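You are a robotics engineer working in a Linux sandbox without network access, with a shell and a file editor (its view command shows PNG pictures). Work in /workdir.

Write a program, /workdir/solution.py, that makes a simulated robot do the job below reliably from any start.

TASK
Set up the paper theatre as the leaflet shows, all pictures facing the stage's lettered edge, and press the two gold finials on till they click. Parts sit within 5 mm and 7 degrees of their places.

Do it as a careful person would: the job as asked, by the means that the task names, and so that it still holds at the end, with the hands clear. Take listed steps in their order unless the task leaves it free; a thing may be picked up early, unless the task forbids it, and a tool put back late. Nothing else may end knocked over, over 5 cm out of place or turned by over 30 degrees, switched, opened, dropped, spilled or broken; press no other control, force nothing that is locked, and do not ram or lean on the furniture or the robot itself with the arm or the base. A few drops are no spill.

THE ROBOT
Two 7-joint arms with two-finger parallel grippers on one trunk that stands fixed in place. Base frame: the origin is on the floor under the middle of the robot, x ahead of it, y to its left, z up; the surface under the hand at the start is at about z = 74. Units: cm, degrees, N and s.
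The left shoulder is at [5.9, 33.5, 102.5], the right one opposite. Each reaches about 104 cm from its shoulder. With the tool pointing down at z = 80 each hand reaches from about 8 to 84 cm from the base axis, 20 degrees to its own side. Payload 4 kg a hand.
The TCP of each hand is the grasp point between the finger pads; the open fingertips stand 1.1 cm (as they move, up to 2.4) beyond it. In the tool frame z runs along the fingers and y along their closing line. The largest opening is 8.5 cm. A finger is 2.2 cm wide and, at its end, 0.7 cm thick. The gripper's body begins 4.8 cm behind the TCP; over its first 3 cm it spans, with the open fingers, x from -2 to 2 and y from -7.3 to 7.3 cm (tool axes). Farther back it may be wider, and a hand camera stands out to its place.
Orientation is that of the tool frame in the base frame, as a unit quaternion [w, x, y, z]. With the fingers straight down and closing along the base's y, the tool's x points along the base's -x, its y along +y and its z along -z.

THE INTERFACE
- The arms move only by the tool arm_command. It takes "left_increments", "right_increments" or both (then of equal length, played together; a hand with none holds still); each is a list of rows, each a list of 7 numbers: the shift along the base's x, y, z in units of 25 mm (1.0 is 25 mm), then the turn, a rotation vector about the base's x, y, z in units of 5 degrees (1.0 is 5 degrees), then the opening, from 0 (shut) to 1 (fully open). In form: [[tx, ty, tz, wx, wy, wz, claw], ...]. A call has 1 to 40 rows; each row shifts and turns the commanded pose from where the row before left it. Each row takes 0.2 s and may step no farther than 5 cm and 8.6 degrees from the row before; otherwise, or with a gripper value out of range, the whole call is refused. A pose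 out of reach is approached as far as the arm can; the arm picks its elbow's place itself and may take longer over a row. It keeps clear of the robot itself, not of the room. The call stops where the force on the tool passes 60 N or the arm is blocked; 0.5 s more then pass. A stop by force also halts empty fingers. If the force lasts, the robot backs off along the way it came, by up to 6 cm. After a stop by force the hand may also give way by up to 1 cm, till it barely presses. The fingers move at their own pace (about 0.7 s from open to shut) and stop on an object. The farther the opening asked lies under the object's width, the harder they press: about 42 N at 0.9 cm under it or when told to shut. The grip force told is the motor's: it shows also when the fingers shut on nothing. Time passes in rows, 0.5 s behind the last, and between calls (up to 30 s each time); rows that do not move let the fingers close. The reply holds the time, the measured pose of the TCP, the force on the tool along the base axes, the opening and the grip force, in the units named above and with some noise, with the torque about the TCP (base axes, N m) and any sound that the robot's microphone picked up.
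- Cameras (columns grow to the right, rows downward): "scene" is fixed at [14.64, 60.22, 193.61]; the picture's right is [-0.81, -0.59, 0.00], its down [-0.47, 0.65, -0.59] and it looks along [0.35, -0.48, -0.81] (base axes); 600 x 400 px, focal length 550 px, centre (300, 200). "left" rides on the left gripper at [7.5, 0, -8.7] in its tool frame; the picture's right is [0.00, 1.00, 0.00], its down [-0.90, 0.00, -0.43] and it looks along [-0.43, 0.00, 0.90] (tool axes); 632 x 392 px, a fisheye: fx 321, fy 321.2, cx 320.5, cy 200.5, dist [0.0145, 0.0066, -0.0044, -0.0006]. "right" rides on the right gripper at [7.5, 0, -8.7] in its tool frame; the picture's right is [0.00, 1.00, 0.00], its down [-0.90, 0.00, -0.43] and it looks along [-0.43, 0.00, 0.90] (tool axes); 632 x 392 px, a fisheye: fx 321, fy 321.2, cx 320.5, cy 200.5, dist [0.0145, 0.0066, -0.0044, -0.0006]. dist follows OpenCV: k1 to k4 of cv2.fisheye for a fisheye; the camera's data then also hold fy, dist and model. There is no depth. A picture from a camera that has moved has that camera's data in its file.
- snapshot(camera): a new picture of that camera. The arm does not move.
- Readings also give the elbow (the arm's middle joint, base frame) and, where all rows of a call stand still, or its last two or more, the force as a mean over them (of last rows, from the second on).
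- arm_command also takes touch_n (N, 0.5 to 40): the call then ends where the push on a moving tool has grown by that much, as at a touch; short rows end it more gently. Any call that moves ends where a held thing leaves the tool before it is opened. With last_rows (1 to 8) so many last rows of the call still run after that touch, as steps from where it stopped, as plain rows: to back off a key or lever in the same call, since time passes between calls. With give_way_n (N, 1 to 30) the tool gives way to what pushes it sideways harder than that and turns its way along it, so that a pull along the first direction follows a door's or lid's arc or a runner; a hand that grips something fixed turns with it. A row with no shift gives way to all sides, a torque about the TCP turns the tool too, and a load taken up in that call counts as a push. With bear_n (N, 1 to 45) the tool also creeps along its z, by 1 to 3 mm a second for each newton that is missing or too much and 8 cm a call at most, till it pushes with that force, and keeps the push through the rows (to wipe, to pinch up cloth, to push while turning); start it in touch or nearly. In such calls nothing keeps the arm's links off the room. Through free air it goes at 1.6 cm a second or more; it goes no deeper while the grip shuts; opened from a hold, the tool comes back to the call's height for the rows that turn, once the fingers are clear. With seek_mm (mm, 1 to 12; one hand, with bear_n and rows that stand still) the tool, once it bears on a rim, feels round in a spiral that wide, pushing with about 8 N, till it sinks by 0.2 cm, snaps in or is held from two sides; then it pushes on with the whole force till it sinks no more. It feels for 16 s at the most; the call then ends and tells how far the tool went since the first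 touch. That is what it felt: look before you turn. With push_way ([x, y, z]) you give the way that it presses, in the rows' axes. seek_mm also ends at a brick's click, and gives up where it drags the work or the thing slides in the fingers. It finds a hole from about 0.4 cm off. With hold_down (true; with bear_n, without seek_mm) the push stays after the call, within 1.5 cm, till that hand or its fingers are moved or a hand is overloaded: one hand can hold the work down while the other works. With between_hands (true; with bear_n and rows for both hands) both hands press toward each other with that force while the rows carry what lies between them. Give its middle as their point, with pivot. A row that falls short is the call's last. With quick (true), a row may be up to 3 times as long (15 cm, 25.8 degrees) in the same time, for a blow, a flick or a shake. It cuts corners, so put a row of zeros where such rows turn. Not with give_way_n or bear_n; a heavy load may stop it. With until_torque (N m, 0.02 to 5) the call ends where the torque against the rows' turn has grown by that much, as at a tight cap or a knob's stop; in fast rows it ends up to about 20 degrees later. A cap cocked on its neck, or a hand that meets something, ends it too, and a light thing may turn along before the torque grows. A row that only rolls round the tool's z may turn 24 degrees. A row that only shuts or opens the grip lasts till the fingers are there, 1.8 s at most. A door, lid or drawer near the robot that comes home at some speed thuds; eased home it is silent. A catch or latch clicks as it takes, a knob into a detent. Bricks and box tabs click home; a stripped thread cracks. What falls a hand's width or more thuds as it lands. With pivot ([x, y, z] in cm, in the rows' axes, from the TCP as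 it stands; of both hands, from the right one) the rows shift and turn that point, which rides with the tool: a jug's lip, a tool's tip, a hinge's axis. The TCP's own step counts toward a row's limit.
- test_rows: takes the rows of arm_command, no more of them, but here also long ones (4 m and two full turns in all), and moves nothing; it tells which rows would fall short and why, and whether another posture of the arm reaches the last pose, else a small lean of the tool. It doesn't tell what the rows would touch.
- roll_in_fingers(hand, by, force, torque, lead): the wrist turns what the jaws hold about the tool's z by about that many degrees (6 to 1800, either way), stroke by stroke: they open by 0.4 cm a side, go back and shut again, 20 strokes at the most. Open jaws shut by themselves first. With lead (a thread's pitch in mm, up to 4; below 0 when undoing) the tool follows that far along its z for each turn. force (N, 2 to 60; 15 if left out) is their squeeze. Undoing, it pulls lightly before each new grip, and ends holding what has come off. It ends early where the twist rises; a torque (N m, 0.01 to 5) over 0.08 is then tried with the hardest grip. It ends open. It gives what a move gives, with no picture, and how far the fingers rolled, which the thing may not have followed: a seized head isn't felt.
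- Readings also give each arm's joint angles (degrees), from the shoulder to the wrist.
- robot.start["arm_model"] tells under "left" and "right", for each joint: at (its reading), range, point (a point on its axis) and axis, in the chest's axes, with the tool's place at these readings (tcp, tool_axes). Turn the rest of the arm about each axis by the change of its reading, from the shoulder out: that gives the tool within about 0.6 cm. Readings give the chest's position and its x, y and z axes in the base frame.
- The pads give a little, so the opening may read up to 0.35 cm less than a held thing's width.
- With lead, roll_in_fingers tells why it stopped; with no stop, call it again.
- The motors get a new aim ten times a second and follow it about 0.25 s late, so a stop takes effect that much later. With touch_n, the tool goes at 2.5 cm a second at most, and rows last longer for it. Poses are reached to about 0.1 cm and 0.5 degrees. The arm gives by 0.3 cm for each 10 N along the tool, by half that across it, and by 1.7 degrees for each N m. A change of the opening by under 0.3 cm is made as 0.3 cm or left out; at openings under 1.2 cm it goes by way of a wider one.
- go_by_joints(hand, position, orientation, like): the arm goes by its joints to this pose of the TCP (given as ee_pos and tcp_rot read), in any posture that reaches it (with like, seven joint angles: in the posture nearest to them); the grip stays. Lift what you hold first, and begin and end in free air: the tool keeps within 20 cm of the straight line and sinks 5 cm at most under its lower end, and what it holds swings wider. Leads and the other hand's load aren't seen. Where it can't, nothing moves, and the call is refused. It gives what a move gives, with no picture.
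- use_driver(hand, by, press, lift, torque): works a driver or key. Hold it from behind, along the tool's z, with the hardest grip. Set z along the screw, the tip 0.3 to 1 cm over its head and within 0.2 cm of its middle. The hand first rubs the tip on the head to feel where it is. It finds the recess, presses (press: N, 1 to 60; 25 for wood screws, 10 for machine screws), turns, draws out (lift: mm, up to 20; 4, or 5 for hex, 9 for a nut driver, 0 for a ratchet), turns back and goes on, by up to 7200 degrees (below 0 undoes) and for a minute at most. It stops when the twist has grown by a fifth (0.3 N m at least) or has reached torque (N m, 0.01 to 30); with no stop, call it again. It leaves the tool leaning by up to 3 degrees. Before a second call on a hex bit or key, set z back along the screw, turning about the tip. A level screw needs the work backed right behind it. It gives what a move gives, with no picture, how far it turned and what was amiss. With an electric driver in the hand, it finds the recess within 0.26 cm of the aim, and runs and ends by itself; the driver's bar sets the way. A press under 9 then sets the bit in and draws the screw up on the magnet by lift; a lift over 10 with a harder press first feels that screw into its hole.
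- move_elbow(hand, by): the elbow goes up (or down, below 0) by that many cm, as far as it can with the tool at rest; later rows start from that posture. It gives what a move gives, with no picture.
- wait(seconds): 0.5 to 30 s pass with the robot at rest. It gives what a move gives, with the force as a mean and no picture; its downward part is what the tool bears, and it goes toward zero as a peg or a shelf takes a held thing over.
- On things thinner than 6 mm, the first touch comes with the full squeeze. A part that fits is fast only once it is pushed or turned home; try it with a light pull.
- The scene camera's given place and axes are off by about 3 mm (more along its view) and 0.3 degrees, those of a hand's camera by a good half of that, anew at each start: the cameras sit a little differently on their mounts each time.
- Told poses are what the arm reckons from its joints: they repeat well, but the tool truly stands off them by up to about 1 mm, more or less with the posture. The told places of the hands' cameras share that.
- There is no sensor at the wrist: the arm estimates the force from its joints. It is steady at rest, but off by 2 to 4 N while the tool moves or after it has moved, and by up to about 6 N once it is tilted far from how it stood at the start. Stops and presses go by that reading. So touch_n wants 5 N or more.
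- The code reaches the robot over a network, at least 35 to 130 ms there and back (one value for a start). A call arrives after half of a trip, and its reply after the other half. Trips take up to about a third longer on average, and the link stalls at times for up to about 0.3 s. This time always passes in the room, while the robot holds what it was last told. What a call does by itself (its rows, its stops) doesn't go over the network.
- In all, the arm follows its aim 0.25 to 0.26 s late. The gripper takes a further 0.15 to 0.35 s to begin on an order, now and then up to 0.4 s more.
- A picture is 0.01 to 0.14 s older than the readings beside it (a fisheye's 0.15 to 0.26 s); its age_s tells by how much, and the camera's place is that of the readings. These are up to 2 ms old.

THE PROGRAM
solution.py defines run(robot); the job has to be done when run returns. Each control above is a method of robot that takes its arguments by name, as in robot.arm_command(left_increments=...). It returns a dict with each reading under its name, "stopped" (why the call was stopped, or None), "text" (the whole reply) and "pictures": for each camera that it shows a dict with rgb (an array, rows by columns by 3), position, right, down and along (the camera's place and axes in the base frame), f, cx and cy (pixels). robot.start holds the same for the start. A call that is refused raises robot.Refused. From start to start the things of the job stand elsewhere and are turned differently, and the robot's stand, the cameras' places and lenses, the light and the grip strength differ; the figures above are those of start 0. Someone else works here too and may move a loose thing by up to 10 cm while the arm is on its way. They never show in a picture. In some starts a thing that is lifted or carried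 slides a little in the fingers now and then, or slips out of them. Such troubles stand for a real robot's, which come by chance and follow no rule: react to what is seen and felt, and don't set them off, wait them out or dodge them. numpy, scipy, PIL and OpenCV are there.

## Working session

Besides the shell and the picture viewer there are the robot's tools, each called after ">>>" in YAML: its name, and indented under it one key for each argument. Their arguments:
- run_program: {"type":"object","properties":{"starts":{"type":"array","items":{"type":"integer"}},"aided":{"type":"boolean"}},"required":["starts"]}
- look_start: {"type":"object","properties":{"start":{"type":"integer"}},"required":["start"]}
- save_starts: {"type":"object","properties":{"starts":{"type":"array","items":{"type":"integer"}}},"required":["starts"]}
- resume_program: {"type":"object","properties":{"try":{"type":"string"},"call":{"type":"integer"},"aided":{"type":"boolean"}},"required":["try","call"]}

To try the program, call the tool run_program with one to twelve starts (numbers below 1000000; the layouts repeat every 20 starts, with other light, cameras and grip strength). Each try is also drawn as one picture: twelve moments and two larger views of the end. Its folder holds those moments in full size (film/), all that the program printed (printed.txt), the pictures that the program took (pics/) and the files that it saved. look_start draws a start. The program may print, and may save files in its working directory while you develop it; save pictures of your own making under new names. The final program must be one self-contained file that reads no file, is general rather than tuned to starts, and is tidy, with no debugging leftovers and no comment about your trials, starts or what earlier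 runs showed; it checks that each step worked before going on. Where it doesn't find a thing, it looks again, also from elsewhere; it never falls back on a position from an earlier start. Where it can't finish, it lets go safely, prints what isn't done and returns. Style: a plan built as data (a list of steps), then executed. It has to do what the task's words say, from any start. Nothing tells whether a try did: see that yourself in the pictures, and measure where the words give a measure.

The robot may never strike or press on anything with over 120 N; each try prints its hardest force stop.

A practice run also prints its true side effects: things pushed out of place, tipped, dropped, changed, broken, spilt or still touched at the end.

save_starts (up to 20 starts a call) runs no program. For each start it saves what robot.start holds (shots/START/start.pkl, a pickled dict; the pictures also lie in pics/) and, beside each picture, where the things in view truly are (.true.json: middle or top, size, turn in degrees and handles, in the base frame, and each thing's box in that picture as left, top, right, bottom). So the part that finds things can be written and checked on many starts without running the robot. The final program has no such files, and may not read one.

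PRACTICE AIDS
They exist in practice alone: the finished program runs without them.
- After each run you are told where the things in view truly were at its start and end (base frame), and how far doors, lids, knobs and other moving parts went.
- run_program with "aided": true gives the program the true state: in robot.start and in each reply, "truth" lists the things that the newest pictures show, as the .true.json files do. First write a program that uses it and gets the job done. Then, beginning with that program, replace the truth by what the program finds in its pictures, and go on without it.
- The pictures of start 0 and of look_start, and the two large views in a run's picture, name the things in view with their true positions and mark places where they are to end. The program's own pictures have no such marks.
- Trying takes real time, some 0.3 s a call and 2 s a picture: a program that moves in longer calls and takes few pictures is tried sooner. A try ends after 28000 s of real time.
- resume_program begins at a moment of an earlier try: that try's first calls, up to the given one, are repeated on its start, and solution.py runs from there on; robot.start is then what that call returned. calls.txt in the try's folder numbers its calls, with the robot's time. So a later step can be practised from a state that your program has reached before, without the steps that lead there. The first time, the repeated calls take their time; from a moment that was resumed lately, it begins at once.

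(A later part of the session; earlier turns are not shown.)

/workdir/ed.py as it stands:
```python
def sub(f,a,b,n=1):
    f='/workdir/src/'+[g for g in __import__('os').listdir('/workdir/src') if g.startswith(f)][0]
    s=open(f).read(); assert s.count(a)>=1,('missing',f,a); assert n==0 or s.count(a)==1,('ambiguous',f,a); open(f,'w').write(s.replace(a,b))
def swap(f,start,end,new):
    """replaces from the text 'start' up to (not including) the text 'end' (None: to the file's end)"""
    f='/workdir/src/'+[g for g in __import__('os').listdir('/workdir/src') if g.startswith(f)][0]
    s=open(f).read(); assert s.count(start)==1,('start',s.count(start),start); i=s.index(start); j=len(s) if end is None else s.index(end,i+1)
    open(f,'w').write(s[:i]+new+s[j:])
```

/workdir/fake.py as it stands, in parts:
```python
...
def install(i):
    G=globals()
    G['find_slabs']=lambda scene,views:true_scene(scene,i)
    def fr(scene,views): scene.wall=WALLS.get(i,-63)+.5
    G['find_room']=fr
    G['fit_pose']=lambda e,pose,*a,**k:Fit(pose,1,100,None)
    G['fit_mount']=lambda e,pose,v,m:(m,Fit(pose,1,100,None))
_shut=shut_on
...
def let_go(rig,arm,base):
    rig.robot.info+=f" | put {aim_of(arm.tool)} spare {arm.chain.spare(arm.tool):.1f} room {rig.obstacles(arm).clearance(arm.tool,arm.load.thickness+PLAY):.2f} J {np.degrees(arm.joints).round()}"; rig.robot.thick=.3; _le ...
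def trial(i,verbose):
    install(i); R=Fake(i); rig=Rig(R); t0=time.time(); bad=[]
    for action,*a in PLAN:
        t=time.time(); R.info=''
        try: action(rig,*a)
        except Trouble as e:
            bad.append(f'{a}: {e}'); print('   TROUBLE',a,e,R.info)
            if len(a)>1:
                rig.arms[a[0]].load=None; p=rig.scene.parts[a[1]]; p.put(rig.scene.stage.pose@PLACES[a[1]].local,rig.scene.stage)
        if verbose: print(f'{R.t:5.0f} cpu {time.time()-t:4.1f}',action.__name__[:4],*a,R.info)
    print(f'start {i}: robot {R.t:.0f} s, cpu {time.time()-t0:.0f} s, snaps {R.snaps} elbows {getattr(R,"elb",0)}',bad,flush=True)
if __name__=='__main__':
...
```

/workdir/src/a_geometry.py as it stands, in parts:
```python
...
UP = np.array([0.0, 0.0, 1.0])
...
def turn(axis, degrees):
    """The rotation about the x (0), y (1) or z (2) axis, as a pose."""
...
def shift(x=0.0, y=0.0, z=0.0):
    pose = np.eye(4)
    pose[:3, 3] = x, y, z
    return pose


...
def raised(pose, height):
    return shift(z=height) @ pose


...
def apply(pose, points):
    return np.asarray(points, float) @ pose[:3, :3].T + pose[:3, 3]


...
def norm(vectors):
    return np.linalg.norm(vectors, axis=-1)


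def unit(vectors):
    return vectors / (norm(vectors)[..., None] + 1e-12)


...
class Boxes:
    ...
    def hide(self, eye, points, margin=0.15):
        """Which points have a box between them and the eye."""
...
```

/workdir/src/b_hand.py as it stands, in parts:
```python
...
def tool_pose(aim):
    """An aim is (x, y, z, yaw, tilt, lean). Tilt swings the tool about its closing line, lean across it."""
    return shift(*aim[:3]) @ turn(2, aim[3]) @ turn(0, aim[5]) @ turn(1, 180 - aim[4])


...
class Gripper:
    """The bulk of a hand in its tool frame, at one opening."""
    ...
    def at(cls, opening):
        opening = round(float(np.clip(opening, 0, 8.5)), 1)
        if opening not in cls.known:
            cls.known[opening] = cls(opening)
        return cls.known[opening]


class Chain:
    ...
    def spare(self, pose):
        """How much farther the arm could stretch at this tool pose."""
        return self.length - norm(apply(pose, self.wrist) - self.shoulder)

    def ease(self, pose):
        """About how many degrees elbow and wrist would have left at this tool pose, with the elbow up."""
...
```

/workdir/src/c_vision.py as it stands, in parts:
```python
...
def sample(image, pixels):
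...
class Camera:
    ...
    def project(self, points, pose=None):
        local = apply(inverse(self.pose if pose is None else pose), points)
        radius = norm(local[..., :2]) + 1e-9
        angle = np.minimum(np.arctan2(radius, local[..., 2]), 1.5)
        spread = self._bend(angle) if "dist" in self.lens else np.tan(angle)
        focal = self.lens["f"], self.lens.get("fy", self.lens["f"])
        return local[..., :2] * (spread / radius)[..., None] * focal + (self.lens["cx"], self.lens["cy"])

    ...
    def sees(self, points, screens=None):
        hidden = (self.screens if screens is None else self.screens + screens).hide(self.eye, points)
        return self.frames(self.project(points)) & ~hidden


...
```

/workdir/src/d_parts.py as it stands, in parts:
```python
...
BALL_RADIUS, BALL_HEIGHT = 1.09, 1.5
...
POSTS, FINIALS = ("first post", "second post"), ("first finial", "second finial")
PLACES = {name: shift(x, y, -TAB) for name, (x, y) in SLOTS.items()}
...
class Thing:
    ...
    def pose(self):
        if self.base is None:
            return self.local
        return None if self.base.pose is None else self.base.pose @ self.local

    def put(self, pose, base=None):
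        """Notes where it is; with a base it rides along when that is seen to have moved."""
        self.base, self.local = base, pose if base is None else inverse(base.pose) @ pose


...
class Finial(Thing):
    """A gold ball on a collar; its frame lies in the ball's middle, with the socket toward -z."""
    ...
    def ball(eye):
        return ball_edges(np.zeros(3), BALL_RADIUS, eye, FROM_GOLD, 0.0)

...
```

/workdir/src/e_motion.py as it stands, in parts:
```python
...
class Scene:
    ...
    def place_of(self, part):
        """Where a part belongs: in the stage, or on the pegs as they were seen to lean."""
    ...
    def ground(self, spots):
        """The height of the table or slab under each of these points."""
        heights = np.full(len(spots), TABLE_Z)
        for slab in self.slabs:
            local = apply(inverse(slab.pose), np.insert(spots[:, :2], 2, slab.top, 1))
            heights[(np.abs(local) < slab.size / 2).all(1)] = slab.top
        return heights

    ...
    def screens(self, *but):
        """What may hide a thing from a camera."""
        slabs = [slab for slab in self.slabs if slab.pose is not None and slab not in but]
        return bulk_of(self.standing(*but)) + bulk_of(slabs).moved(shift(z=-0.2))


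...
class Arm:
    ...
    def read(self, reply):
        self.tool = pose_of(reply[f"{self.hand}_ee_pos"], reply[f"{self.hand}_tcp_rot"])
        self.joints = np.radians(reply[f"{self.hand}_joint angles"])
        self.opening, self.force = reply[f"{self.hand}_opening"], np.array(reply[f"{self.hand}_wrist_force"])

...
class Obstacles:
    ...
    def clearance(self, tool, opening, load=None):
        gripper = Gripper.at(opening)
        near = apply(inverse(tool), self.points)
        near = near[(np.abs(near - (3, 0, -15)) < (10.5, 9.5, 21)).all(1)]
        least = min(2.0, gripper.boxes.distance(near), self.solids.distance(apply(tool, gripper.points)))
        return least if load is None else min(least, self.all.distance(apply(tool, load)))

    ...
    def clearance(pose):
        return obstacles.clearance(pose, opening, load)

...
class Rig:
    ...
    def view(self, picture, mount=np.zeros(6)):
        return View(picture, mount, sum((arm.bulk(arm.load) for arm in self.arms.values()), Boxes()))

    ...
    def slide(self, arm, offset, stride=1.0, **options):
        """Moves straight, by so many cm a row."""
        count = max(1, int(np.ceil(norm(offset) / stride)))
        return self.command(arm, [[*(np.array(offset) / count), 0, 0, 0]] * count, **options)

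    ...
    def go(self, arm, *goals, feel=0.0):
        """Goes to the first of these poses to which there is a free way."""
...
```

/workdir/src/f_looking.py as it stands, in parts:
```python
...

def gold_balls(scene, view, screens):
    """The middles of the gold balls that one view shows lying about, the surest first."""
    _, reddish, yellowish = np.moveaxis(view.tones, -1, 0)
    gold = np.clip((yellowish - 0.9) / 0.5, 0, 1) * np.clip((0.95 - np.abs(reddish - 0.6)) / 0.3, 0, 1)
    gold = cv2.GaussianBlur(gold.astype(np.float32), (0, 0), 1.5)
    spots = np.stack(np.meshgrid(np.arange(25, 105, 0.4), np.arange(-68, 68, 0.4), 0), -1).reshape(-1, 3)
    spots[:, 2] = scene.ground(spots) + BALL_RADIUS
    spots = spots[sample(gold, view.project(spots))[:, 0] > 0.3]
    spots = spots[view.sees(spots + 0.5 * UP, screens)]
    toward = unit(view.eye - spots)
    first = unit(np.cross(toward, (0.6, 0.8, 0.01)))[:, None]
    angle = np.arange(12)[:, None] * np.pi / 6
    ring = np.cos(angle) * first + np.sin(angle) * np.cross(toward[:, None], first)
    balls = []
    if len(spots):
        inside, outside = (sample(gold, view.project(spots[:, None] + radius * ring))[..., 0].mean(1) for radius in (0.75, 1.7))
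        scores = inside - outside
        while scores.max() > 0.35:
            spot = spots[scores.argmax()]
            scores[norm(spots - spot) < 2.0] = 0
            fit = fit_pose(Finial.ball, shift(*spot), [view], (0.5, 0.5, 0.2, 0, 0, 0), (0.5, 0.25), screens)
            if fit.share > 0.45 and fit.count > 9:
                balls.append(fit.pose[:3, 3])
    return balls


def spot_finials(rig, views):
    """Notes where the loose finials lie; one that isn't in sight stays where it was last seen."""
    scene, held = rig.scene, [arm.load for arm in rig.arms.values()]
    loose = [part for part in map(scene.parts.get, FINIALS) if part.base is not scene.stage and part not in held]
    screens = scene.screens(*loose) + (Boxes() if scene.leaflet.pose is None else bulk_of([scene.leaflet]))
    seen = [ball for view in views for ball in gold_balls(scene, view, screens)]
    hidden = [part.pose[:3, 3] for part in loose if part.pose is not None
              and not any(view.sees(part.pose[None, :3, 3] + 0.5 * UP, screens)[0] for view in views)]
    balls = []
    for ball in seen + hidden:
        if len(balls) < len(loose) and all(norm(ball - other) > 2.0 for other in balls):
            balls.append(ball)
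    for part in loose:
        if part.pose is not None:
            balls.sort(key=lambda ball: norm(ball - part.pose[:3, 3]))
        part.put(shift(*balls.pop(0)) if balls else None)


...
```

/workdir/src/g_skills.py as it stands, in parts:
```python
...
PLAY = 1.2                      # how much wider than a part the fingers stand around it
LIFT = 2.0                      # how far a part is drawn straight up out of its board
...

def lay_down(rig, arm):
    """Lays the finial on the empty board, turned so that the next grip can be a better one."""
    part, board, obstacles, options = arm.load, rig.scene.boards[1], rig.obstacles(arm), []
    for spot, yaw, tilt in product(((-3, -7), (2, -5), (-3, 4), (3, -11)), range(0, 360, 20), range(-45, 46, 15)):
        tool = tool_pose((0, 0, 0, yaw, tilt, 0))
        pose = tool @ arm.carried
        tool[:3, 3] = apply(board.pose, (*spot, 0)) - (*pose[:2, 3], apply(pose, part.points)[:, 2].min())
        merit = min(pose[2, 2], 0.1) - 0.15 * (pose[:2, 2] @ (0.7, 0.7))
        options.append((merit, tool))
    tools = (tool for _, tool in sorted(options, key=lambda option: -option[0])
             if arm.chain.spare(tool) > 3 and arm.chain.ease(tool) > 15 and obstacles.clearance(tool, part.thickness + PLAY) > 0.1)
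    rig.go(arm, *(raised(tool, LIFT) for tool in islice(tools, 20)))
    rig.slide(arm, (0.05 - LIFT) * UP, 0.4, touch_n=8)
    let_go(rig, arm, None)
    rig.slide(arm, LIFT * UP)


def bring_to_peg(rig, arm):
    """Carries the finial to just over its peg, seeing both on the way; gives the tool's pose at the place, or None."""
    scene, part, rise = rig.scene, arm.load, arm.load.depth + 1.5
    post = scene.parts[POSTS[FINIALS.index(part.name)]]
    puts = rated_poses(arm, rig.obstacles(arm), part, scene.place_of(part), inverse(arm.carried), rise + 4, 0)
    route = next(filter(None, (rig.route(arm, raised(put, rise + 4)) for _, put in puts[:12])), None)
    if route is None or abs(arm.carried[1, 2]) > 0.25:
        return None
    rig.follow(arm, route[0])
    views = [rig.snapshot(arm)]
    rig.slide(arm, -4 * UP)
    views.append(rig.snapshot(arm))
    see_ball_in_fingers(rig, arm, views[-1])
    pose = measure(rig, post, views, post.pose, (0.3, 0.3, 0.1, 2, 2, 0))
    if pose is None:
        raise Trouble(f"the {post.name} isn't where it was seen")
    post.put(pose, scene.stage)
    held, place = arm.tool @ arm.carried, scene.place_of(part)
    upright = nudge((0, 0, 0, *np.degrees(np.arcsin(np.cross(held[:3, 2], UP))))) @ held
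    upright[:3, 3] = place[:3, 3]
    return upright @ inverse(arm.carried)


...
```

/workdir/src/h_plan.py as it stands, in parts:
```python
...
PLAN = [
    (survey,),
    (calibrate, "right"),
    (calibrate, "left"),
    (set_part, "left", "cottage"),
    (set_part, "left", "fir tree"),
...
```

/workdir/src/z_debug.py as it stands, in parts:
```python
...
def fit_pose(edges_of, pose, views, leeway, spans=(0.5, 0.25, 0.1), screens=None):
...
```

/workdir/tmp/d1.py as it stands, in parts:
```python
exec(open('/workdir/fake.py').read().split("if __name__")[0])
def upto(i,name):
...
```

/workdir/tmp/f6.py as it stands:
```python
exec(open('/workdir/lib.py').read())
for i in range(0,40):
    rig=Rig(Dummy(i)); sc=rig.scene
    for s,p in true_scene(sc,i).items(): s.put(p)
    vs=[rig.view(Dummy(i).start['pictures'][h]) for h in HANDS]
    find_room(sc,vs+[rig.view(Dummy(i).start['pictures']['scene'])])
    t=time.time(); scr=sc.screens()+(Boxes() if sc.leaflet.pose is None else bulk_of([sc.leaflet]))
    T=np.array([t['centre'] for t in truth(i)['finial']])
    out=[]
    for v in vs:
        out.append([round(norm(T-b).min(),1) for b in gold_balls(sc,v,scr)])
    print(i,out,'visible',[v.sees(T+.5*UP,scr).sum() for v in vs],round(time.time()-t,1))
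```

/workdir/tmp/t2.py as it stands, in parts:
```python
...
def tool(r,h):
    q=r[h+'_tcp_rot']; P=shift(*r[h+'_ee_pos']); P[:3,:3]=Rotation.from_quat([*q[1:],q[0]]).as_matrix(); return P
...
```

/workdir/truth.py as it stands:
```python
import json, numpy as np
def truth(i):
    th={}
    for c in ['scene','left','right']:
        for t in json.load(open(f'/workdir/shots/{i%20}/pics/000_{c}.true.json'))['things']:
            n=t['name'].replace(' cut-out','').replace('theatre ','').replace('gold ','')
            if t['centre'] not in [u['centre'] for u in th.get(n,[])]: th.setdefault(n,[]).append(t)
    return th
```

```bash
cd /workdir && cat > tmp/e.py <<'E'
from ed import *
swap('f','def gold_balls','def spot_finials','''def gold_balls(scene, view, screens):
    """The gold balls that one view shows lying about: (how sure, middle)."""
    _, reddish, yellowish = np.moveaxis(view.tones, -1, 0)
    gold = np.clip((yellowish - 0.9) / 0.5, 0, 1) * np.clip((0.95 - np.abs(reddish - 0.6)) / 0.3, 0, 1)
    gold = cv2.GaussianBlur(gold.astype(np.float32), (0, 0), 1.5)
    spots = np.stack(np.meshgrid(np.arange(25, 105, 0.4), np.arange(-68, 68, 0.4), 0), -1).reshape(-1, 3)
    spots[:, 2] = scene.ground(spots) + BALL_RADIUS
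    spots = spots[sample(gold, view.project(spots))[:, 0] > 0.3]
    spots = spots[view.sees(spots + 0.5 * UP) & ~screens.hide(view.eye, spots + 0.5 * UP, 0.4)]
    if not len(spots):
        return []
    toward = unit(view.eye - spots)
    first, angle = unit(np.cross(toward, (0.6, 0.8, 0.01)))[:, None], np.arange(12)[:, None] * np.pi / 6
    ring = np.cos(angle) * first + np.sin(angle) * np.cross(toward[:, None], first)
    inside, outside = (sample(gold, view.project(spots[:, None] + radius * ring))[..., 0].mean(1) for radius in (0.75, 1.7))
    scores, balls = inside - outside, []
    while scores.max() > 0.3:
        best = scores.argmax()
        fit = fit_pose(Finial.ball, shift(*spots[best]), [view], (0.5, 0.5, 0.3, 0, 0, 0), (0.5, 0.25), screens)
        if fit.share > 0.4 and fit.count > 9:
            balls.append((scores[best] * fit.count, fit.pose[:3, 3]))
        scores[norm(np.cross(spots - spots[best], toward[best])) < 2.0] = 0
    return balls


''')
sub('f','''    seen = [ball for view in views for ball in gold_balls(scene, view, screens)]
''','''    seen = sorted((ball for view in views for ball in gold_balls(scene, view, screens)), key=lambda ball: -ball[0])
''')
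sub('f','for ball in seen + hidden:','for ball in [middle for _, middle in seen] + hidden:')
sub('f','norm(ball - other) > 2.0','norm(ball - other) > 2.1')
E
PYTHONPATH=$PYTHONPATH:/workdir python3 tmp/e.py; sed -i 's/\[round(norm(T-b).min(),1) for b in/[(int(s),round(norm(T-b).min(),1)) for s,b in/' tmp/f6.py; OMP_NUM_THREADS=1 python3 tmp/f6.py | sed 's/np.float64//g;s/np.int64//g' | tr -d '()' | paste - - 
python3 - <<'E'
s=open('/workdir/fake.py').read()
s=s.replace("""    G['fit_mount']=""","""    import lib
    FIN=[]
    for t in truth(i)['finial']:
        b=np.radians(t['yaw']); FIN.append(shift(*t['centre'][:2],(75.6 if t['centre'][2]>76 else 74)+(1.5 if t['tilt']==0 else 1.09))@turn(2,np.random.RandomState(i+len(FIN)+SEED).uniform(0,360))@turn(1,t['tilt']))
    done=set()
    def spot(rig,views):
        for n,p in zip(FINIALS,FIN):
            if n not in done: done.add(n); rig.scene.parts[n].put(p)
    G['spot_finials']=spot
    G['measure_finial']=lambda rig,part,views,m: part.pose if part.pose is not None else rig.arms['right'].tool@rig.arms['right'].carried
    G['log']=lambda *a:None
    G['fit_mount']=""")
s=s.replace("def trial(i,verbose):","""_lay=lay_down
def lay_down(rig,arm):
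    rig.robot.lays=getattr(rig.robot,'lays',0)+1; _lay(rig,arm)
import os
SEED=int(os.environ.get('SEED',0)); FIRST=int(os.environ.get('FIRST',0))
def trial(i,verbose):""")
s=s.replace("""    for action,*a in PLAN:
""","""    for k,(action,*a) in enumerate(PLAN):
        if 2<k<FIRST:
            if len(a)>1: p=rig.scene.parts[a[1]]; p.put(rig.scene.place_of(p),rig.scene.stage)
            continue
""")
s=s.replace("p.put(rig.scene.stage.pose@PLACES[a[1]].local,rig.scene.stage)","p.put(rig.scene.place_of(p),rig.scene.stage); R.thick=.3")
s=s.replace("""elbows {getattr(R,"elb",0)}'""","""elbows {getattr(R,"elb",0)} lays {getattr(R,"lays",0)}'""")
s=s.replace("    import lib\n","")
open('/workdir/fake.py','w').write(s)
E
OMP_NUM_THREADS=1 python3 fake.py v 0 2>&1 | cut -c1-250
```

```text
0 [[], [15, 0.6]] visible [0, 1] 0.0	1 [[13, 0.1, 15, 0.1], [15, 0.4, 15, 0.6]] visible [2, 2] 0.0
2 [[13, 0.4, 13, 0.3], [18, 0.2, 5, 0.4]] visible [2, 2] 0.1	3 [[7, 0.6], [14, 0.2, 11, 0.4]] visible [0, 2] 0.0
4 [[8, 0.4], [8, 0.3, 7, 0.5]] visible [1, 2] 0.0	5 [[7, 0.4, 5, 0.5], [15, 0.5, 3, 0.4]] visible [2, 1] 0.0
6 [[], [13, 0.3, 3, 2.8]] visible [0, 1] 0.0	7 [[10, 0.3], [7, 0.2]] visible [1, 1] 0.0
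8 [[7, 0.2], [11, 1.8, 14, 0.2]] visible [1, 2] 0.0	9 [[7, 0.9], [13, 0.1, 9, 0.3]] visible [1, 2] 0.0
10 [[8, 0.4], [11, 0.5]] visible [1, 1] 0.0	11 [[7, 0.6, 7, 0.5], [13, 0.3]] visible [2, 1] 0.0
12 [[4, 0.7, 8, 0.9], [14, 0.4]] visible [2, 1] 0.0	13 [[12, 0.3], [13, 0.4]] visible [1, 1] 0.0
14 [[], [14, 0.1, 11, 0.8]] visible [1, 2] 0.0	15 [[], [7, 0.1]] visible [0, 2] 0.0
16 [[12, 0.2, 9, 0.3], [13, 0.1, 8, 0.3]] visible [2, 2] 0.0	17 [[], []] visible [1, 1] 0.0
18 [[12, 0.4, 8, 0.4], [12, 0.2, 9, 0.1]] visible [2, 2] 0.1	19 [[12, 0.5, 12, 0.6], [18, 0.1]] visible [2, 1] 0.0
20 [[], [16, 0.6]] visible [0, 1] 0.0	21 [[], [14, 0.3, 15, 0.4]] visible [1, 2] 0.0
22 [[10, 0.3, 8, 0.4], [16, 0.1]] visible [2, 1] 0.0	23 [[], [13, 0.3, 13, 0.3]] visible [2, 2] 0.0
24 [[], [15, 0.1, 8, 0.4]] visible [1, 2] 0.0	25 [[12, 0.2, 6, 0.6], [14, 0.3]] visible [2, 2] 0.0
26 [[], [8, 2.4, 14, 0.1]] visible [0, 2] 0.0	27 [[11, 0.2], [14, 0.1, 6, 37.7]] visible [1, 1] 0.1
28 [[9, 0.5], [12, 2.0, 14, 0.5]] visible [1, 2] 0.0	29 [[10, 0.5, 7, 0.5, 4, 48.5, 4, 51.8], [15, 0.3, 12, 0.5]] visible [2, 2] 0.1
30 [[7, 0.7], [12, 0.2]] visible [1, 1] 0.0	31 [[], [7, 0.4]] visible [0, 2] 0.0
32 [[5, 0.5, 4, 0.9], [8, 0.4]] visible [2, 1] 0.0	33 [[], [11, 0.6]] visible [1, 1] 0.0
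34 [[8, 0.3], [17, 0.3, 9, 0.4]] visible [1, 2] 0.0	35 [[], []] visible [0, 0] 0.0
36 [[15, 0.3, 12, 0.3], [12, 0.6]] visible [2, 2] 0.1	37 [[8, 0.5], [4, 0.3]] visible [1, 1] 0.0
38 [[8, 0.4, 6, 0.1], [12, 0.6, 13, 0.3]] visible [2, 2] 0.1	39 [[12, 0.5, 13, 0.8], [12, 0.2, 9, 0.1]] visible [2, 2] 0.1
    3 cpu  0.0 surv 
   18 cpu  0.2 cali right 
   37 cpu  0.3 cali left 
   60 cpu  1.5 set_ left cottage take [ 65.3  19.9  82.1 -86.    0.    0. ] grip z7.7 spare 11.6 room 1.59 | put [ 62.2  -6.5  83.4 176.    0.   -0. ] spare 3.4 room 2.00 J [ 35.  64.  -0.  37.   0.  78. -31.]
   85 cpu  1.3 set_ left fir tree take [ 64.6  30.9  84.4 -86.    0.    0. ] grip z10.0 spare 13.4 room 1.62 | put [ 55.   -6.   85.7 176.    0.   -0. ] spare 8.9 room 2.00 J [ 39.  52.   2.  59.  -1.  69. -34.]
  113 cpu  1.9 set_ right apple tree take [  73.8  -29.9   84.7 -109.   -10.     0. ] grip z10.3 spare 6.1 room 2.00 | put [ 69.3  -7.   86.  176.  -10.   -0. ] spare 8.1 room 2.00 J [ 36.  56.  30.  57. -23.  63. -16.]
  147 cpu  2.4 set_ left backdrop take [72.9 26.8 88.7 94.  10.   0. ] grip z14.3 spare 3.1 room 2.00 | put [ 61.8 -10.3  90.   -4.   10.    0. ] spare 4.4 room 2.00 J [ 38.  57.  -6.  42.  12.  73. 140.]
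  168 cpu  1.4 set_ left tulip take [ 58.4  18.4  82.8 -86.    0.    0. ] grip z8.4 spare 17.7 room 2.00 | put [ 62.5  -2.2  84.1 176.   -0.    0. ] spare 5.4 room 0.82 J [ 30.  60.  -4.  46.   3.  74. -29.]
  191 cpu  4.0 set_ left sunflower take [57.8 27.6 82.3 94.  40.   0. ] grip z7.9 spare 14.3 room 2.00 | put [54.5 -1.6 83.6 -4.  40.   0. ] spare 28.9 room 0.68 J [ 33.  44. -24. 107.  95.  42.  54.]
  216 cpu  2.8 set_ right pink flower take [  65.7  -27.4   83.3 -109.   -10.     0. ] grip z8.9 spare 14.4 room 2.00 | put [ 68.9  -2.3  84.6 176.  -10.    2. ] spare 6.1 room 0.28 J [ 41.  61.  34.  50. -24.  68. -21.]
  241 cpu  1.8 set_ left toadstool take [ 51.2  21.7  79.6  94.  -10.    0. ] grip z5.2 spare 27.5 room 1.45 | put [ 59.    2.7  80.9  -4.  -10.    0. ] spare 6.7 room 0.40 J [ 12.  69. -51.  50.  41.  84. 136.]
  266 cpu  2.4 set_ right snail take [  57.8  -24.2   79.7 -109.   -10.     0. ] grip z5.3 spare 22.7 room 1.55 | put [ 67.    2.1  81.  176.  -10.   -0. ] spare 6.6 room 0.66 J [ 43.  62.  29.  52. -23.  62. -25.]
  295 cpu  1.7 set_ right first post take [ 65.7 -36.5  89.9 151.    0.    0. ] grip z15.5 spare 10.9 room 2.00 | put [ 50.6   6.5  90.4 156.    0.   -0. ] spare 10.6 room 2.00 J [ 57.  48.  33.  65. -25.  74. -50.]
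  323 cpu  1.6 set_ right second post take [  72.1  -38.9   89.8 -149.   -30.     0. ] grip z15.4 spare 17.2 room 2.00 | put [  75.3    4.6   90.4 -144.   -30.    -0. ] spare 8.1 room 2.00 J [ 34.  54.  17.  56. -27.  44.  24.]
  332 cpu  0.7 sigh right 
  359 cpu  1.3 set_ right arch take [ 59.7 -42.6  80.8 161.  -10.    0. ] grip z4.0 spare 23.5 room 2.00 | put [ 62.8   5.6  95.7 176.  -10.    0. ] spare 4.4 room 2.00 J [ 53.  57.  51.  43. -37.  83. -24.]
  409 cpu  2.0 pres right first finial take [  77.6  -31.7   78.5 -162.4  -15.     0. ] grip z0.3 spare 9.2 room 0.43 | put [48.8  6.6 94.5 -4.  80.   0. ] spare 29.4 room 0.76 J [ 66.  51. -10. 109. 101.  83.  22.]
  512 cpu 12.9 pres right second finial take [  56.6  -30.    78.5 -140.   -15.     0. ] grip z0.7 spare 28.6 room 0.47 | put [  56.6  -30.    78.5 -140.   -15.    -0. ] spare 28.6 room 0.47 J [-25.  46. -34. 105.  32.  26.  14.]
start 0: robot 512 s, cpu 40 s, snaps 76 elbows 1 lays 4 []
```

```bash
cd /workdir && cat > tmp/e.py <<'E'
from ed import *
swap('g','def lay_down','def bring_to_peg','''def lay_down(rig, arm):
    """Lays the finial on the empty board, turned so that the next grip can be a better one."""
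    part, board, obstacles, options = arm.load, rig.scene.boards[1], rig.obstacles(arm), []
    fingers = Gripper.at(part.thickness).points
    for spot, yaw, tilt in product(((-3, -7), (2, -5), (-3, 4), (3, -11)), range(0, 360, 20), range(-45, 46, 15)):
        tool = tool_pose((0, 0, 0, yaw, tilt, 0))
        pose = tool @ arm.carried
        resting = apply(pose, part.points)[:, 2].min()
        lowest = min(resting, apply(tool, fingers)[:, 2].min() - 0.12)
        tool[:3, 3] = apply(board.pose, (*spot, 0)) - (*pose[:2, 3], lowest)
        if resting - lowest < 0.35:
            options.append((min(pose[2, 2], 0) - 0.3 * (resting - lowest) - 0.15 * (pose[:2, 2] @ (0.7, 0.7)), tool))
    tools = (tool for _, tool in sorted(options, key=lambda option: -option[0])
             if arm.chain.spare(tool) > 3 and arm.chain.ease(tool) > 15 and obstacles.clearance(tool, part.thickness + PLAY) > 0.1)
    rig.go(arm, *(raised(tool, LIFT) for tool in islice(tools, 20)))
    rig.slide(arm, (0.05 - LIFT) * UP, 0.4, touch_n=8)
    let_go(rig, arm, None)
    rig.slide(arm, LIFT * UP)


''')
E
PYTHONPATH=$PYTHONPATH:/workdir python3 tmp/e.py
sed -i 's/+1; _lay(rig,arm)/+1; p=arm.load; a=aim_of(arm.tool); t0=np.degrees(np.arccos((arm.tool@arm.carried)[2,2])); _lay(rig,arm); print("   lay",a,t0.round(),"->",aim_of(arm.tool),np.degrees(np.arccos(p.pose[2,2])).round())/' fake.py
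(FIRST=16 OMP_NUM_THREADS=1 python3 fake.py v 0 1 2 3 4 5 6 7 8 9 > tmp/o1.txt 2>&1 &  FIRST=16 OMP_NUM_THREADS=1 python3 fake.py v 10 11 12 13 14 15 16 17 18 19 > tmp/o2.txt 2>&1; wait); cat tmp/o1.txt tmp/o2.txt | grep -v 'cali\|surv' | cut -c1-220
```

```text
   89 cpu  2.2 pres right first finial take [  77.6  -31.7   78.5 -162.4  -15.     0. ] grip z0.3 spare 9.2 room 0.43 | put [48.8  6.6 94.5 -4.  80.   0. ] spare 29.4 room 0.76 J [ 79.  50.   9. 109.  96.  70.  20.]
   lay [ 66.5 -51.7  78.7  75.1 -30.   -0. ] 160.0 -> [  57.8  -29.4   80.3 -160.    30.     0. ] 113.0
   lay [  56.6  -30.    80.5 -138.9  -15.    -0. ] 113.0 -> [  57.3  -29.4   80.5 -140.    15.     0. ] 83.0
   lay [  56.6  -30.    80.5 -140.   -15.    -0. ] 83.0 -> [  56.6  -30.    80.5 -140.   -15.    -0. ] 83.0
   lay [  56.6  -30.    80.5 -140.   -15.    -0. ] 83.0 -> [  56.6  -30.    80.5 -140.   -15.    -0. ] 83.0
  192 cpu 16.5 pres right second finial take [  56.6  -30.    78.5 -140.   -15.     0. ] grip z0.7 spare 28.6 room 0.46 | put [  56.6  -30.    78.5 -140.   -15.    -0. ] spare 28.6 room 0.46 J [-21.  44. -27. 106.  21.  
start 0: robot 192 s, cpu 19 s, snaps 36 elbows 0 lays 4 []
   lay [ 50.4 -26.2  80.5 150.1 -15.   -0. ] 95.0 -> [  55.2  -33.9   80.6 -140.    -0.     0. ] 80.0
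   lay [  54.8  -34.2   80.5 -140.   -15.     0. ] 80.0 -> [  54.8  -34.2   80.5 -140.   -15.     0. ] 80.0
   lay [  54.5  -34.5   80.3 -140.   -30.     0. ] 80.0 -> [  54.5  -34.5   80.3 -140.   -30.     0. ] 80.0
   lay [  54.5  -34.5   80.3 -140.   -30.     0. ] 80.0 -> [  54.5  -34.5   80.3 -140.   -30.     0. ] 80.0
  126 cpu 25.6 pres right first finial take [  54.5  -34.5   78.3 -140.   -30.     0. ] grip z1.2 spare 35.1 room 0.32 | put [  54.5  -34.5   78.3 -140.   -30.     0. ] spare 35.1 room 0.32 J [-29.  42. -16. 119. -74.  1
  166 cpu  2.2 pres right second finial take [ 71.4 -18.5  76.9 157.  -15.    0. ] grip z0.8 spare 12.5 room 0.43 | put [ 51.1 -11.4  95.   87.   65.   -0. ] spare 29.0 room 0.36 J [ 17.  46.  40. 108. -84.  96. -29.]
start 1: robot 166 s, cpu 28 s, snaps 36 elbows 0 lays 4 []
   lay [ 49.8 -37.2  80.3 157.    0.    0. ] 95.0 -> [  54.5  -32.1   80.3 -140.    15.     0. ] 80.0
  112 cpu  9.3 pres right first finial take [ 53.1 -33.2  78.2  40.   45.    0. ] grip z1.7 spare 39.9 room 0.38 | put [ 75.1  -8.1  95.9 178.  -35.   -0. ] spare 12.8 room 0.90 J [ 35.  43.  17.  71.   6.  36. -32.]
  159 cpu  2.6 pres right second finial take [  64.6  -24.7   78.5 -161.7  -15.     0. ] grip z0.3 spare 21.6 room 0.43 | put [ 50.3 -12.8  94.5 -32.   80.    0. ] spare 32.1 room 0.34 J [ 66.  49.   4. 114.  81.  79.  1
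start 2: robot 159 s, cpu 12 s, snaps 40 elbows 0 lays 1 []
   88 cpu 18.0 pres right first finial take [  50.9  -22.1   78.3 -161.7    0.     0. ] grip z-0.1 spare 26.5 room 0.38 | put [41.2 -1.1 94.1 87.  95.  -0. ] spare 37.8 room 0.30 J [ -1.  62.  -4. 125. -93.  92.   6.]
   lay [ 56.5 -34.8  80.5 -11.9  15.   -0. ] 95.0 -> [  59.   -28.9   80.3 -140.    30.     0. ] 80.0
   lay [  57.9  -29.8   80.5 -140.   -15.    -0. ] 80.0 -> [  57.9  -29.8   80.5 -140.   -15.    -0. ] 80.0
   lay [  57.9  -29.8   80.5 -140.   -15.    -0. ] 80.0 -> [  57.9  -29.8   80.5 -140.   -15.    -0. ] 80.0
   lay [  57.9  -29.8   80.5 -140.   -15.    -0. ] 80.0 -> [  57.9  -29.8   80.5 -140.   -15.    -0. ] 80.0
  187 cpu 23.3 pres right second finial take [  57.9  -29.8   78.5 -140.   -15.     0. ] grip z0.8 spare 27.0 room 0.48 | put [  57.9  -29.8   78.5 -140.   -15.    -0. ] spare 27.0 room 0.48 J [-17.  44. -22. 103.  11.  
start 3: robot 187 s, cpu 42 s, snaps 36 elbows 1 lays 4 []
   lay [ 53.1 -39.8  80.3 -11.9 -30.   -0. ] 95.0 -> [  60.3  -26.5   80.5 -140.   -15.     0. ] 80.0
  124 cpu 20.7 pres right first finial take [  60.3  -26.5   78.5 -140.   -15.     0. ] grip z0.8 spare 24.7 room 0.48 | put [51.7 14.6 95.  -3.  65.   0. ] spare 20.5 room 0.67 J [ 53.  51. -30.  89.  98.  79.  48.]
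   TROUBLE ['right', 'second finial'] the right hand can't get a view of the second finial take [ 62.2 -21.3  78.3  79.9 -30.    0. ] grip z0.8 spare 8.3 room 0.27 | put [77.   5.1 95.  87.  65.   0. ] spare 2.7 room 0.3
  171 cpu  1.7 pres right second finial take [ 62.2 -21.3  78.3  79.9 -30.    0. ] grip z0.8 spare 8.3 room 0.27 | put [77.   5.1 95.  87.  65.   0. ] spare 2.7 room 0.36 J [ 16.  73.  32.  34. -97.  84. -80.]
start 4: robot 171 s, cpu 23 s, snaps 39 elbows 1 lays 1 ["['right', 'second finial']: the right hand can't get a view of the second finial"]
   lay [ 71.7 -27.2  80.3  79.9 -30.   -0. ] 95.0 -> [  58.1  -30.8   80.5 -140.   -15.     0. ] 80.0
   lay [  58.1  -30.8   80.5 -140.   -15.    -0. ] 80.0 -> [  58.1  -30.8   80.5 -140.   -15.    -0. ] 80.0
   lay [  58.1  -30.8   80.5 -140.   -15.    -0. ] 80.0 -> [  58.1  -30.8   80.5 -140.   -15.    -0. ] 80.0
   lay [  58.1  -30.8   80.5 -140.   -15.    -0. ] 80.0 -> [  58.1  -30.8   80.5 -140.   -15.    -0. ] 80.0
  138 cpu 35.5 pres right first finial take [  58.1  -30.8   78.5 -140.   -15.     0. ] grip z0.8 spare 26.8 room 0.48 | put [  58.1  -30.8   78.5 -140.   -15.    -0. ] spare 26.8 room 0.48 J [-16.  43. -19. 103.   6.  2
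  182 cpu  4.4 pres right second finial take [ 61.8 -35.2  78.5 -38.6 -15.    0. ] grip z0.3 spare 10.5 room 0.43 | put [ 44.5 -11.   94.5 -42.   80.    0. ] spare 27.7 room 0.32 J [ 58.  53. -18. 105.  73. 101.  17.]
start 5: robot 182 s, cpu 40 s, snaps 36 elbows 0 lays 4 []
   98 cpu  3.7 pres right first finial take [ 59.9 -21.7  78.3 -38.6 -30.    0. ] grip z0.8 spare 7.3 room 0.27 | put [ 64.4  13.1  95.  -10.   65.    0. ] spare 13.2 room 0.36 J [61. 55.  5. 72. 77. 56. 62.]
  148 cpu  4.9 pres right second finial take [ 66.1 -46.4  78.3  27.5   0.    0. ] grip z-0.1 spare 11.6 room 0.38 | put [ 67.5 -13.5  94.1  65.   95.    0. ] spare 23.0 room 0.32 J [-28.  69. -29.  94. -91.  67. -17.]
start 6: robot 148 s, cpu 9 s, snaps 37 elbows 0 lays 0 []
   TROUBLE ['right', 'first finial'] the right hand finds no grip for the first finial 
   48 cpu  0.8 pres right first finial 
   89 cpu  1.5 pres right second finial take [ 53.8 -27.4  78.1 -45.6 -45.    0. ] grip z1.3 spare 9.5 room 0.31 | put [ 55.6  12.1  95.5 -22.   50.    0. ] spare 11.1 room 0.58 J [61. 50. -4. 66. 57. 71. 71.]
start 7: robot 89 s, cpu 3 s, snaps 26 elbows 0 lays 0 ["['right', 'first finial']: the right hand finds no grip for the first finial"]
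   lay [ 49.9 -46.8  80.5 134.4  15.   -0. ] 92.0 -> [ 55.4 -30.9  80.7  40.    0.    0. ] 77.0
   lay [  55.1  -31.1   80.4 -140.   -15.    -0. ] 77.0 -> [  55.1  -31.1   80.4 -140.   -15.    -0. ] 77.0
   lay [  55.1  -31.1   80.4 -140.   -15.    -0. ] 77.0 -> [  55.1  -31.1   80.4 -140.   -15.    -0. ] 77.0
   lay [  55.1  -31.1   80.4 -140.   -15.    -0. ] 77.0 -> [  55.1  -31.1   80.4 -140.   -15.    -0. ] 77.0
  138 cpu 20.9 pres right first finial take [  55.1  -31.1   78.4 -140.   -15.     0. ] grip z0.7 spare 29.9 room 0.31 | put [  55.1  -31.1   78.4 -140.   -15.    -0. ] spare 29.9 room 0.31 J [-28.  46. -36. 108.  37.  2
  190 cpu  3.1 pres right second finial take [ 59.  -19.3  77.1  60.   30.    0. ] grip z1.6 spare 27.9 room 0.26 | put [ 47.7  -6.7  95.8 -15.7  30.    0. ] spare 27.8 room 0.89 J [ 31.  24. -24. 105.  49.  52.  81.]
start 8: robot 190 s, cpu 25 s, snaps 36 elbows 2 lays 4 []
   lay [ 70.5 -24.   80.3   3.7  -0.    0. ] 95.0 -> [  57.6  -32.1   80.3 -140.    15.    -0. ] 80.0
  113 cpu  7.6 pres right first finial take [ 56.2 -33.3  78.2  40.   45.    0. ] grip z1.7 spare 37.0 room 0.38 | put [  73.2   -3.7   95.9 -152.   -35.    -0. ] spare 14.5 room 1.03 J [21. 40. -3. 75. -3. 30.  8.]
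  156 cpu  2.2 pres right second finial take [ 49.7 -28.4  78.3 -82.3 -30.    0. ] grip z0.8 spare 26.3 room 0.27 | put [ 51.  -13.7  95.  -47.   65.    0. ] spare 25.2 room 0.36 J [ 50.  44. -11. 100.  68.  84.  34.]
start 9: robot 156 s, cpu 10 s, snaps 40 elbows 0 lays 1 []
   lay [ 74.8 -32.4  80.3 -82.3 -30.    0. ] 95.0 -> [  54.   -35.5   80.5 -140.   -15.    -0. ] 80.0
   lay [  54.   -35.5   80.5 -140.   -15.    -0. ] 80.0 -> [  54.   -35.5   80.5 -140.   -15.    -0. ] 80.0
   lay [  54.   -35.5   80.5 -140.   -15.    -0. ] 80.0 -> [  54.   -35.5   80.5 -140.   -15.    -0. ] 80.0
   lay [  54.   -35.5   80.5 -140.   -15.    -0. ] 80.0 -> [  54.   -35.5   80.5 -140.   -15.    -0. ] 80.0
  123 cpu 23.6 pres right first finial take [  54.   -35.5   78.5 -140.   -15.     0. ] grip z0.8 spare 30.5 room 0.48 | put [  54.   -35.5   78.5 -140.   -15.    -0. ] spare 30.5 room 0.48 J [-13.  39.  -4. 110. -24.  2
  177 cpu  4.5 pres right second finial take [ 55.8 -30.4  78.3  64.9 -30.    0. ] grip z0.8 spare 14.4 room 0.27 | put [ 46.4  -9.8  95.  -29.   65.    0. ] spare 32.5 room 0.49 J [ 90.  41.  35. 116.  61.  51.  39.]
start 10: robot 177 s, cpu 29 s, snaps 36 elbows 0 lays 4 []
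   90 cpu  2.5 pres right first finial take [ 69.5 -18.2  78.5  64.9 -15.    0. ] grip z0.3 spare 2.5 room 0.43 | put [ 58.5 -11.9  94.5  89.   80.    0. ] spare 20.5 room 0.76 J [-12.  56.  -3.  89. -75.  85. -34.]
   lay [ 62.1 -20.7  80.3  55.5 -30.    0. ] 95.0 -> [  56.9  -26.8   80.5 -140.   -15.     0. ] 80.0
  162 cpu 23.5 pres right second finial take [  56.9  -26.8   78.5 -140.   -15.     0. ] grip z0.8 spare 28.1 room 0.48 | put [ 57.4  15.4  95.  -16.   65.    0. ] spare 11.5 room 0.36 J [ 56.  59. -23.  67.  88.  83.  5
start 11: robot 162 s, cpu 27 s, snaps 40 elbows 0 lays 1 []
   lay [ 60.3 -31.   80.3  55.5 -30.    0. ] 95.0 -> [  56.5  -32.3   80.5 -140.   -15.     0. ] 80.0
   lay [  56.1  -32.6   80.3 -140.   -30.     0. ] 80.0 -> [  56.1  -32.6   80.3 -140.   -30.     0. ] 80.0
  141 cpu 18.4 pres right first finial take [ 56.1 -32.6  78.3  40.   30.    0. ] grip z1.2 spare 33.9 room 0.32 | put [ 69.2  -6.5  95.4 173.  -50.   -0. ] spare 22.1 room 0.57 J [ 68.  47.  55.  95. -17.  13. -30.]
  186 cpu  2.0 pres right second finial take [ 71.1 -28.4  78.1 -80.  -45.    0. ] grip z1.3 spare 2.6 room 0.31 | put [ 44.8  -8.9  95.5 -52.   50.    0. ] spare 22.1 room 0.64 J [ 48.  39. -19.  93.  54.  86.  39.]
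start 12: robot 186 s, cpu 21 s, snaps 43 elbows 0 lays 2 []
   lay [ 60.1 -17.7  78.7 -80.  -30.    0. ] 90.0 -> [  64.7  -32.4   80.3 -140.   -30.    -0. ] 90.0
   lay [  64.7  -32.4   80.3 -140.   -30.    -0. ] 90.0 -> [  64.7  -32.4   80.3 -140.   -30.    -0. ] 90.0
   lay [  64.7  -32.4   80.3 -140.   -30.    -0. ] 90.0 -> [  64.7  -32.4   80.3 -140.   -30.    -0. ] 90.0
   lay [  64.7  -32.4   80.3 -140.   -30.    -0. ] 90.0 -> [  64.7  -32.4   80.3 -140.   -30.    -0. ] 90.0
  120 cpu  9.3 pres right first finial take [  64.7  -32.4   78.3 -140.   -30.     0. ] grip z0.9 spare 25.5 room 0.32 | put [  64.7  -32.4   78.3 -140.   -30.    -0. ] spare 25.5 room 0.32 J [-29.  51. -29. 100.  -8.  1
  163 cpu  4.4 pres right second finial take [  64.2  -27.7   78.9 -175.   -15.     0. ] grip z0.4 spare 22.4 room 0.29 | put [ 53.9 -11.9  94.6  86.   80.   -0. ] spare 26.6 room 0.37 J [-13.  52.  -2. 103. -78.  83. -2
start 13: robot 163 s, cpu 14 s, snaps 36 elbows 0 lays 4 []
   86 cpu  9.3 pres right first finial take [  58.3  -28.6   78.5 -175.   -15.     0. ] grip z0.3 spare 28.6 room 0.43 | put [ 55.  -12.2  94.5  93.   80.   -0. ] spare 22.0 room 0.76 J [ -0.  56.  18.  93. -81. 101. -29
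   TROUBLE ['right', 'second finial'] the right hand finds no grip for the second finial 
   94 cpu  0.3 pres right second finial 
start 14: robot 94 s, cpu 10 s, snaps 26 elbows 0 lays 0 ["['right', 'second finial']: the right hand finds no grip for the second finial"]
   86 cpu  5.4 pres right first finial take [ 78.9 -37.3  78.5 -54.4  15.    0. ] grip z-0.6 spare 4.7 room 0.43 | put [ 47.9  -0.1  93.6  -6.  110.    0. ] spare 30.2 room 0.40 J [ 76.  74.   8. 111.  99. 103.  -6.]
   lay [ 52.  -36.5  80.3  80.4 -30.    0. ] 95.0 -> [  57.8  -35.6   80.5 -140.   -15.     0. ] 80.0
   lay [  57.8  -35.6   80.5 -140.   -15.    -0. ] 80.0 -> [  57.8  -35.6   80.5 -140.   -15.    -0. ] 80.0
   lay [  57.8  -35.6   80.5 -140.   -15.    -0. ] 80.0 -> [  57.8  -35.6   80.5 -140.   -15.    -0. ] 80.0
   lay [  57.8  -35.6   80.5 -140.   -15.    -0. ] 80.0 -> [  57.8  -35.6   80.5 -140.   -15.    -0. ] 80.0
  176 cpu 35.4 pres right second finial take [  57.8  -35.6   78.5 -140.   -15.     0. ] grip z0.8 spare 26.7 room 0.48 | put [  57.8  -35.6   78.5 -140.   -15.    -0. ] spare 26.7 room 0.48 J [-12.  42.  -3. 103. -21.  
start 15: robot 176 s, cpu 41 s, snaps 36 elbows 0 lays 4 []
   89 cpu 12.5 pres right first finial take [ 64.6 -22.7  78.5  80.4 -15.    0. ] grip z0.3 spare 10.3 room 0.43 | put [ 53.7 -16.9  94.5  92.   80.    0. ] spare 22.6 room 0.76 J [ -7.  55.  16.  94. -76. 101. -26.]
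   lay [ 48.9 -23.7  80.3 106.1 -30.   -0. ] 95.0 -> [  54.4  -33.4   80.5 -140.   -15.     0. ] 80.0
  160 cpu  8.4 pres right second finial take [  54.7  -33.1   78.3 -140.     0.     0. ] grip z0.3 spare 24.1 room 0.44 | put [ 51.3  10.7  94.5 -28.   80.    0. ] spare 12.1 room 0.26 J [ 67.  65. -12.  69.  84.  97.  4
start 16: robot 160 s, cpu 21 s, snaps 40 elbows 1 lays 1 []
   lay [ 66.  -23.6  80.3 106.1 -30.    0. ] 95.0 -> [  54.1  -31.5   80.5 -140.   -15.     0. ] 80.0
   lay [  54.1  -31.5   80.5 -140.   -15.    -0. ] 80.0 -> [  54.1  -31.5   80.5 -140.   -15.    -0. ] 80.0
   lay [  54.1  -31.5   80.5 -140.   -15.    -0. ] 80.0 -> [  54.1  -31.5   80.5 -140.   -15.    -0. ] 80.0
   lay [  54.1  -31.5   80.5 -140.   -15.    -0. ] 80.0 -> [  54.1  -31.5   80.5 -140.   -15.    -0. ] 80.0
  137 cpu 20.1 pres right first finial take [  54.1  -31.5   78.5 -140.   -15.     0. ] grip z0.8 spare 30.8 room 0.48 | put [  54.1  -31.5   78.5 -140.   -15.    -0. ] spare 30.8 room 0.48 J [-30.  45. -37. 110.  37.  2
  187 cpu  1.8 pres right second finial take [  67.1  -44.5   78.5 -125.9  -15.     0. ] grip z0.3 spare 13.9 room 0.43 | put [ 48.9  -4.   94.5 -21.   80.    0. ] spare 30.5 room 0.62 J [ 58.  52. -18. 111.  91.  94.  1
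start 17: robot 187 s, cpu 23 s, snaps 36 elbows 1 lays 4 []
   lay [  46.7  -29.4   79.1 -125.9  -15.    -0. ] 80.0 -> [  59.9  -34.9   80.7 -140.   -15.    -0. ] 80.0
  111 cpu 11.4 pres right first finial take [ 59.6 -35.2  78.3  40.   30.    0. ] grip z1.2 spare 30.0 room 0.32 | put [ 63.9 -13.5  95.4 164.  -50.   -0. ] spare 27.6 room 0.85 J [ 75.  45.  62. 106.  -8.  12. -44.]
  160 cpu 43.3 pres right second finial take [ 57.3 -29.1  78.3  35.1 -30.    0. ] grip z0.8 spare 8.1 room 0.27 | put [ 39.8  -6.1  95.  -31.   65.    0. ] spare 30.2 room 0.67 J [ 83.  39.   9. 111.  59.  72.  33.]
start 18: robot 160 s, cpu 56 s, snaps 40 elbows 0 lays 1 []
   90 cpu  7.7 pres right first finial take [ 56.3 -28.3  78.3  35.1 -30.    0. ] grip z0.8 spare 8.8 room 0.27 | put [ 52.9 -15.7  95.   84.   65.    0. ] spare 27.8 room 0.83 J [ 14.  47.  42. 106. -83. 100. -29.]
   lay [  66.5  -38.8   80.5 -148.3  -15.    -0. ] 95.0 -> [  59.9  -34.6   80.6 -140.    -0.    -0. ] 80.0
  158 cpu 11.8 pres right second finial take [  59.5  -34.9   78.5 -140.   -15.     0. ] grip z0.8 spare 25.1 room 0.48 | put [ 54.1  11.5  95.  -21.   65.    0. ] spare 14.0 room 0.36 J [ 62.  55. -12.  74.  78.  81.  5
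start 19: robot 158 s, cpu 20 s, snaps 40 elbows 1 lays 1 []
```

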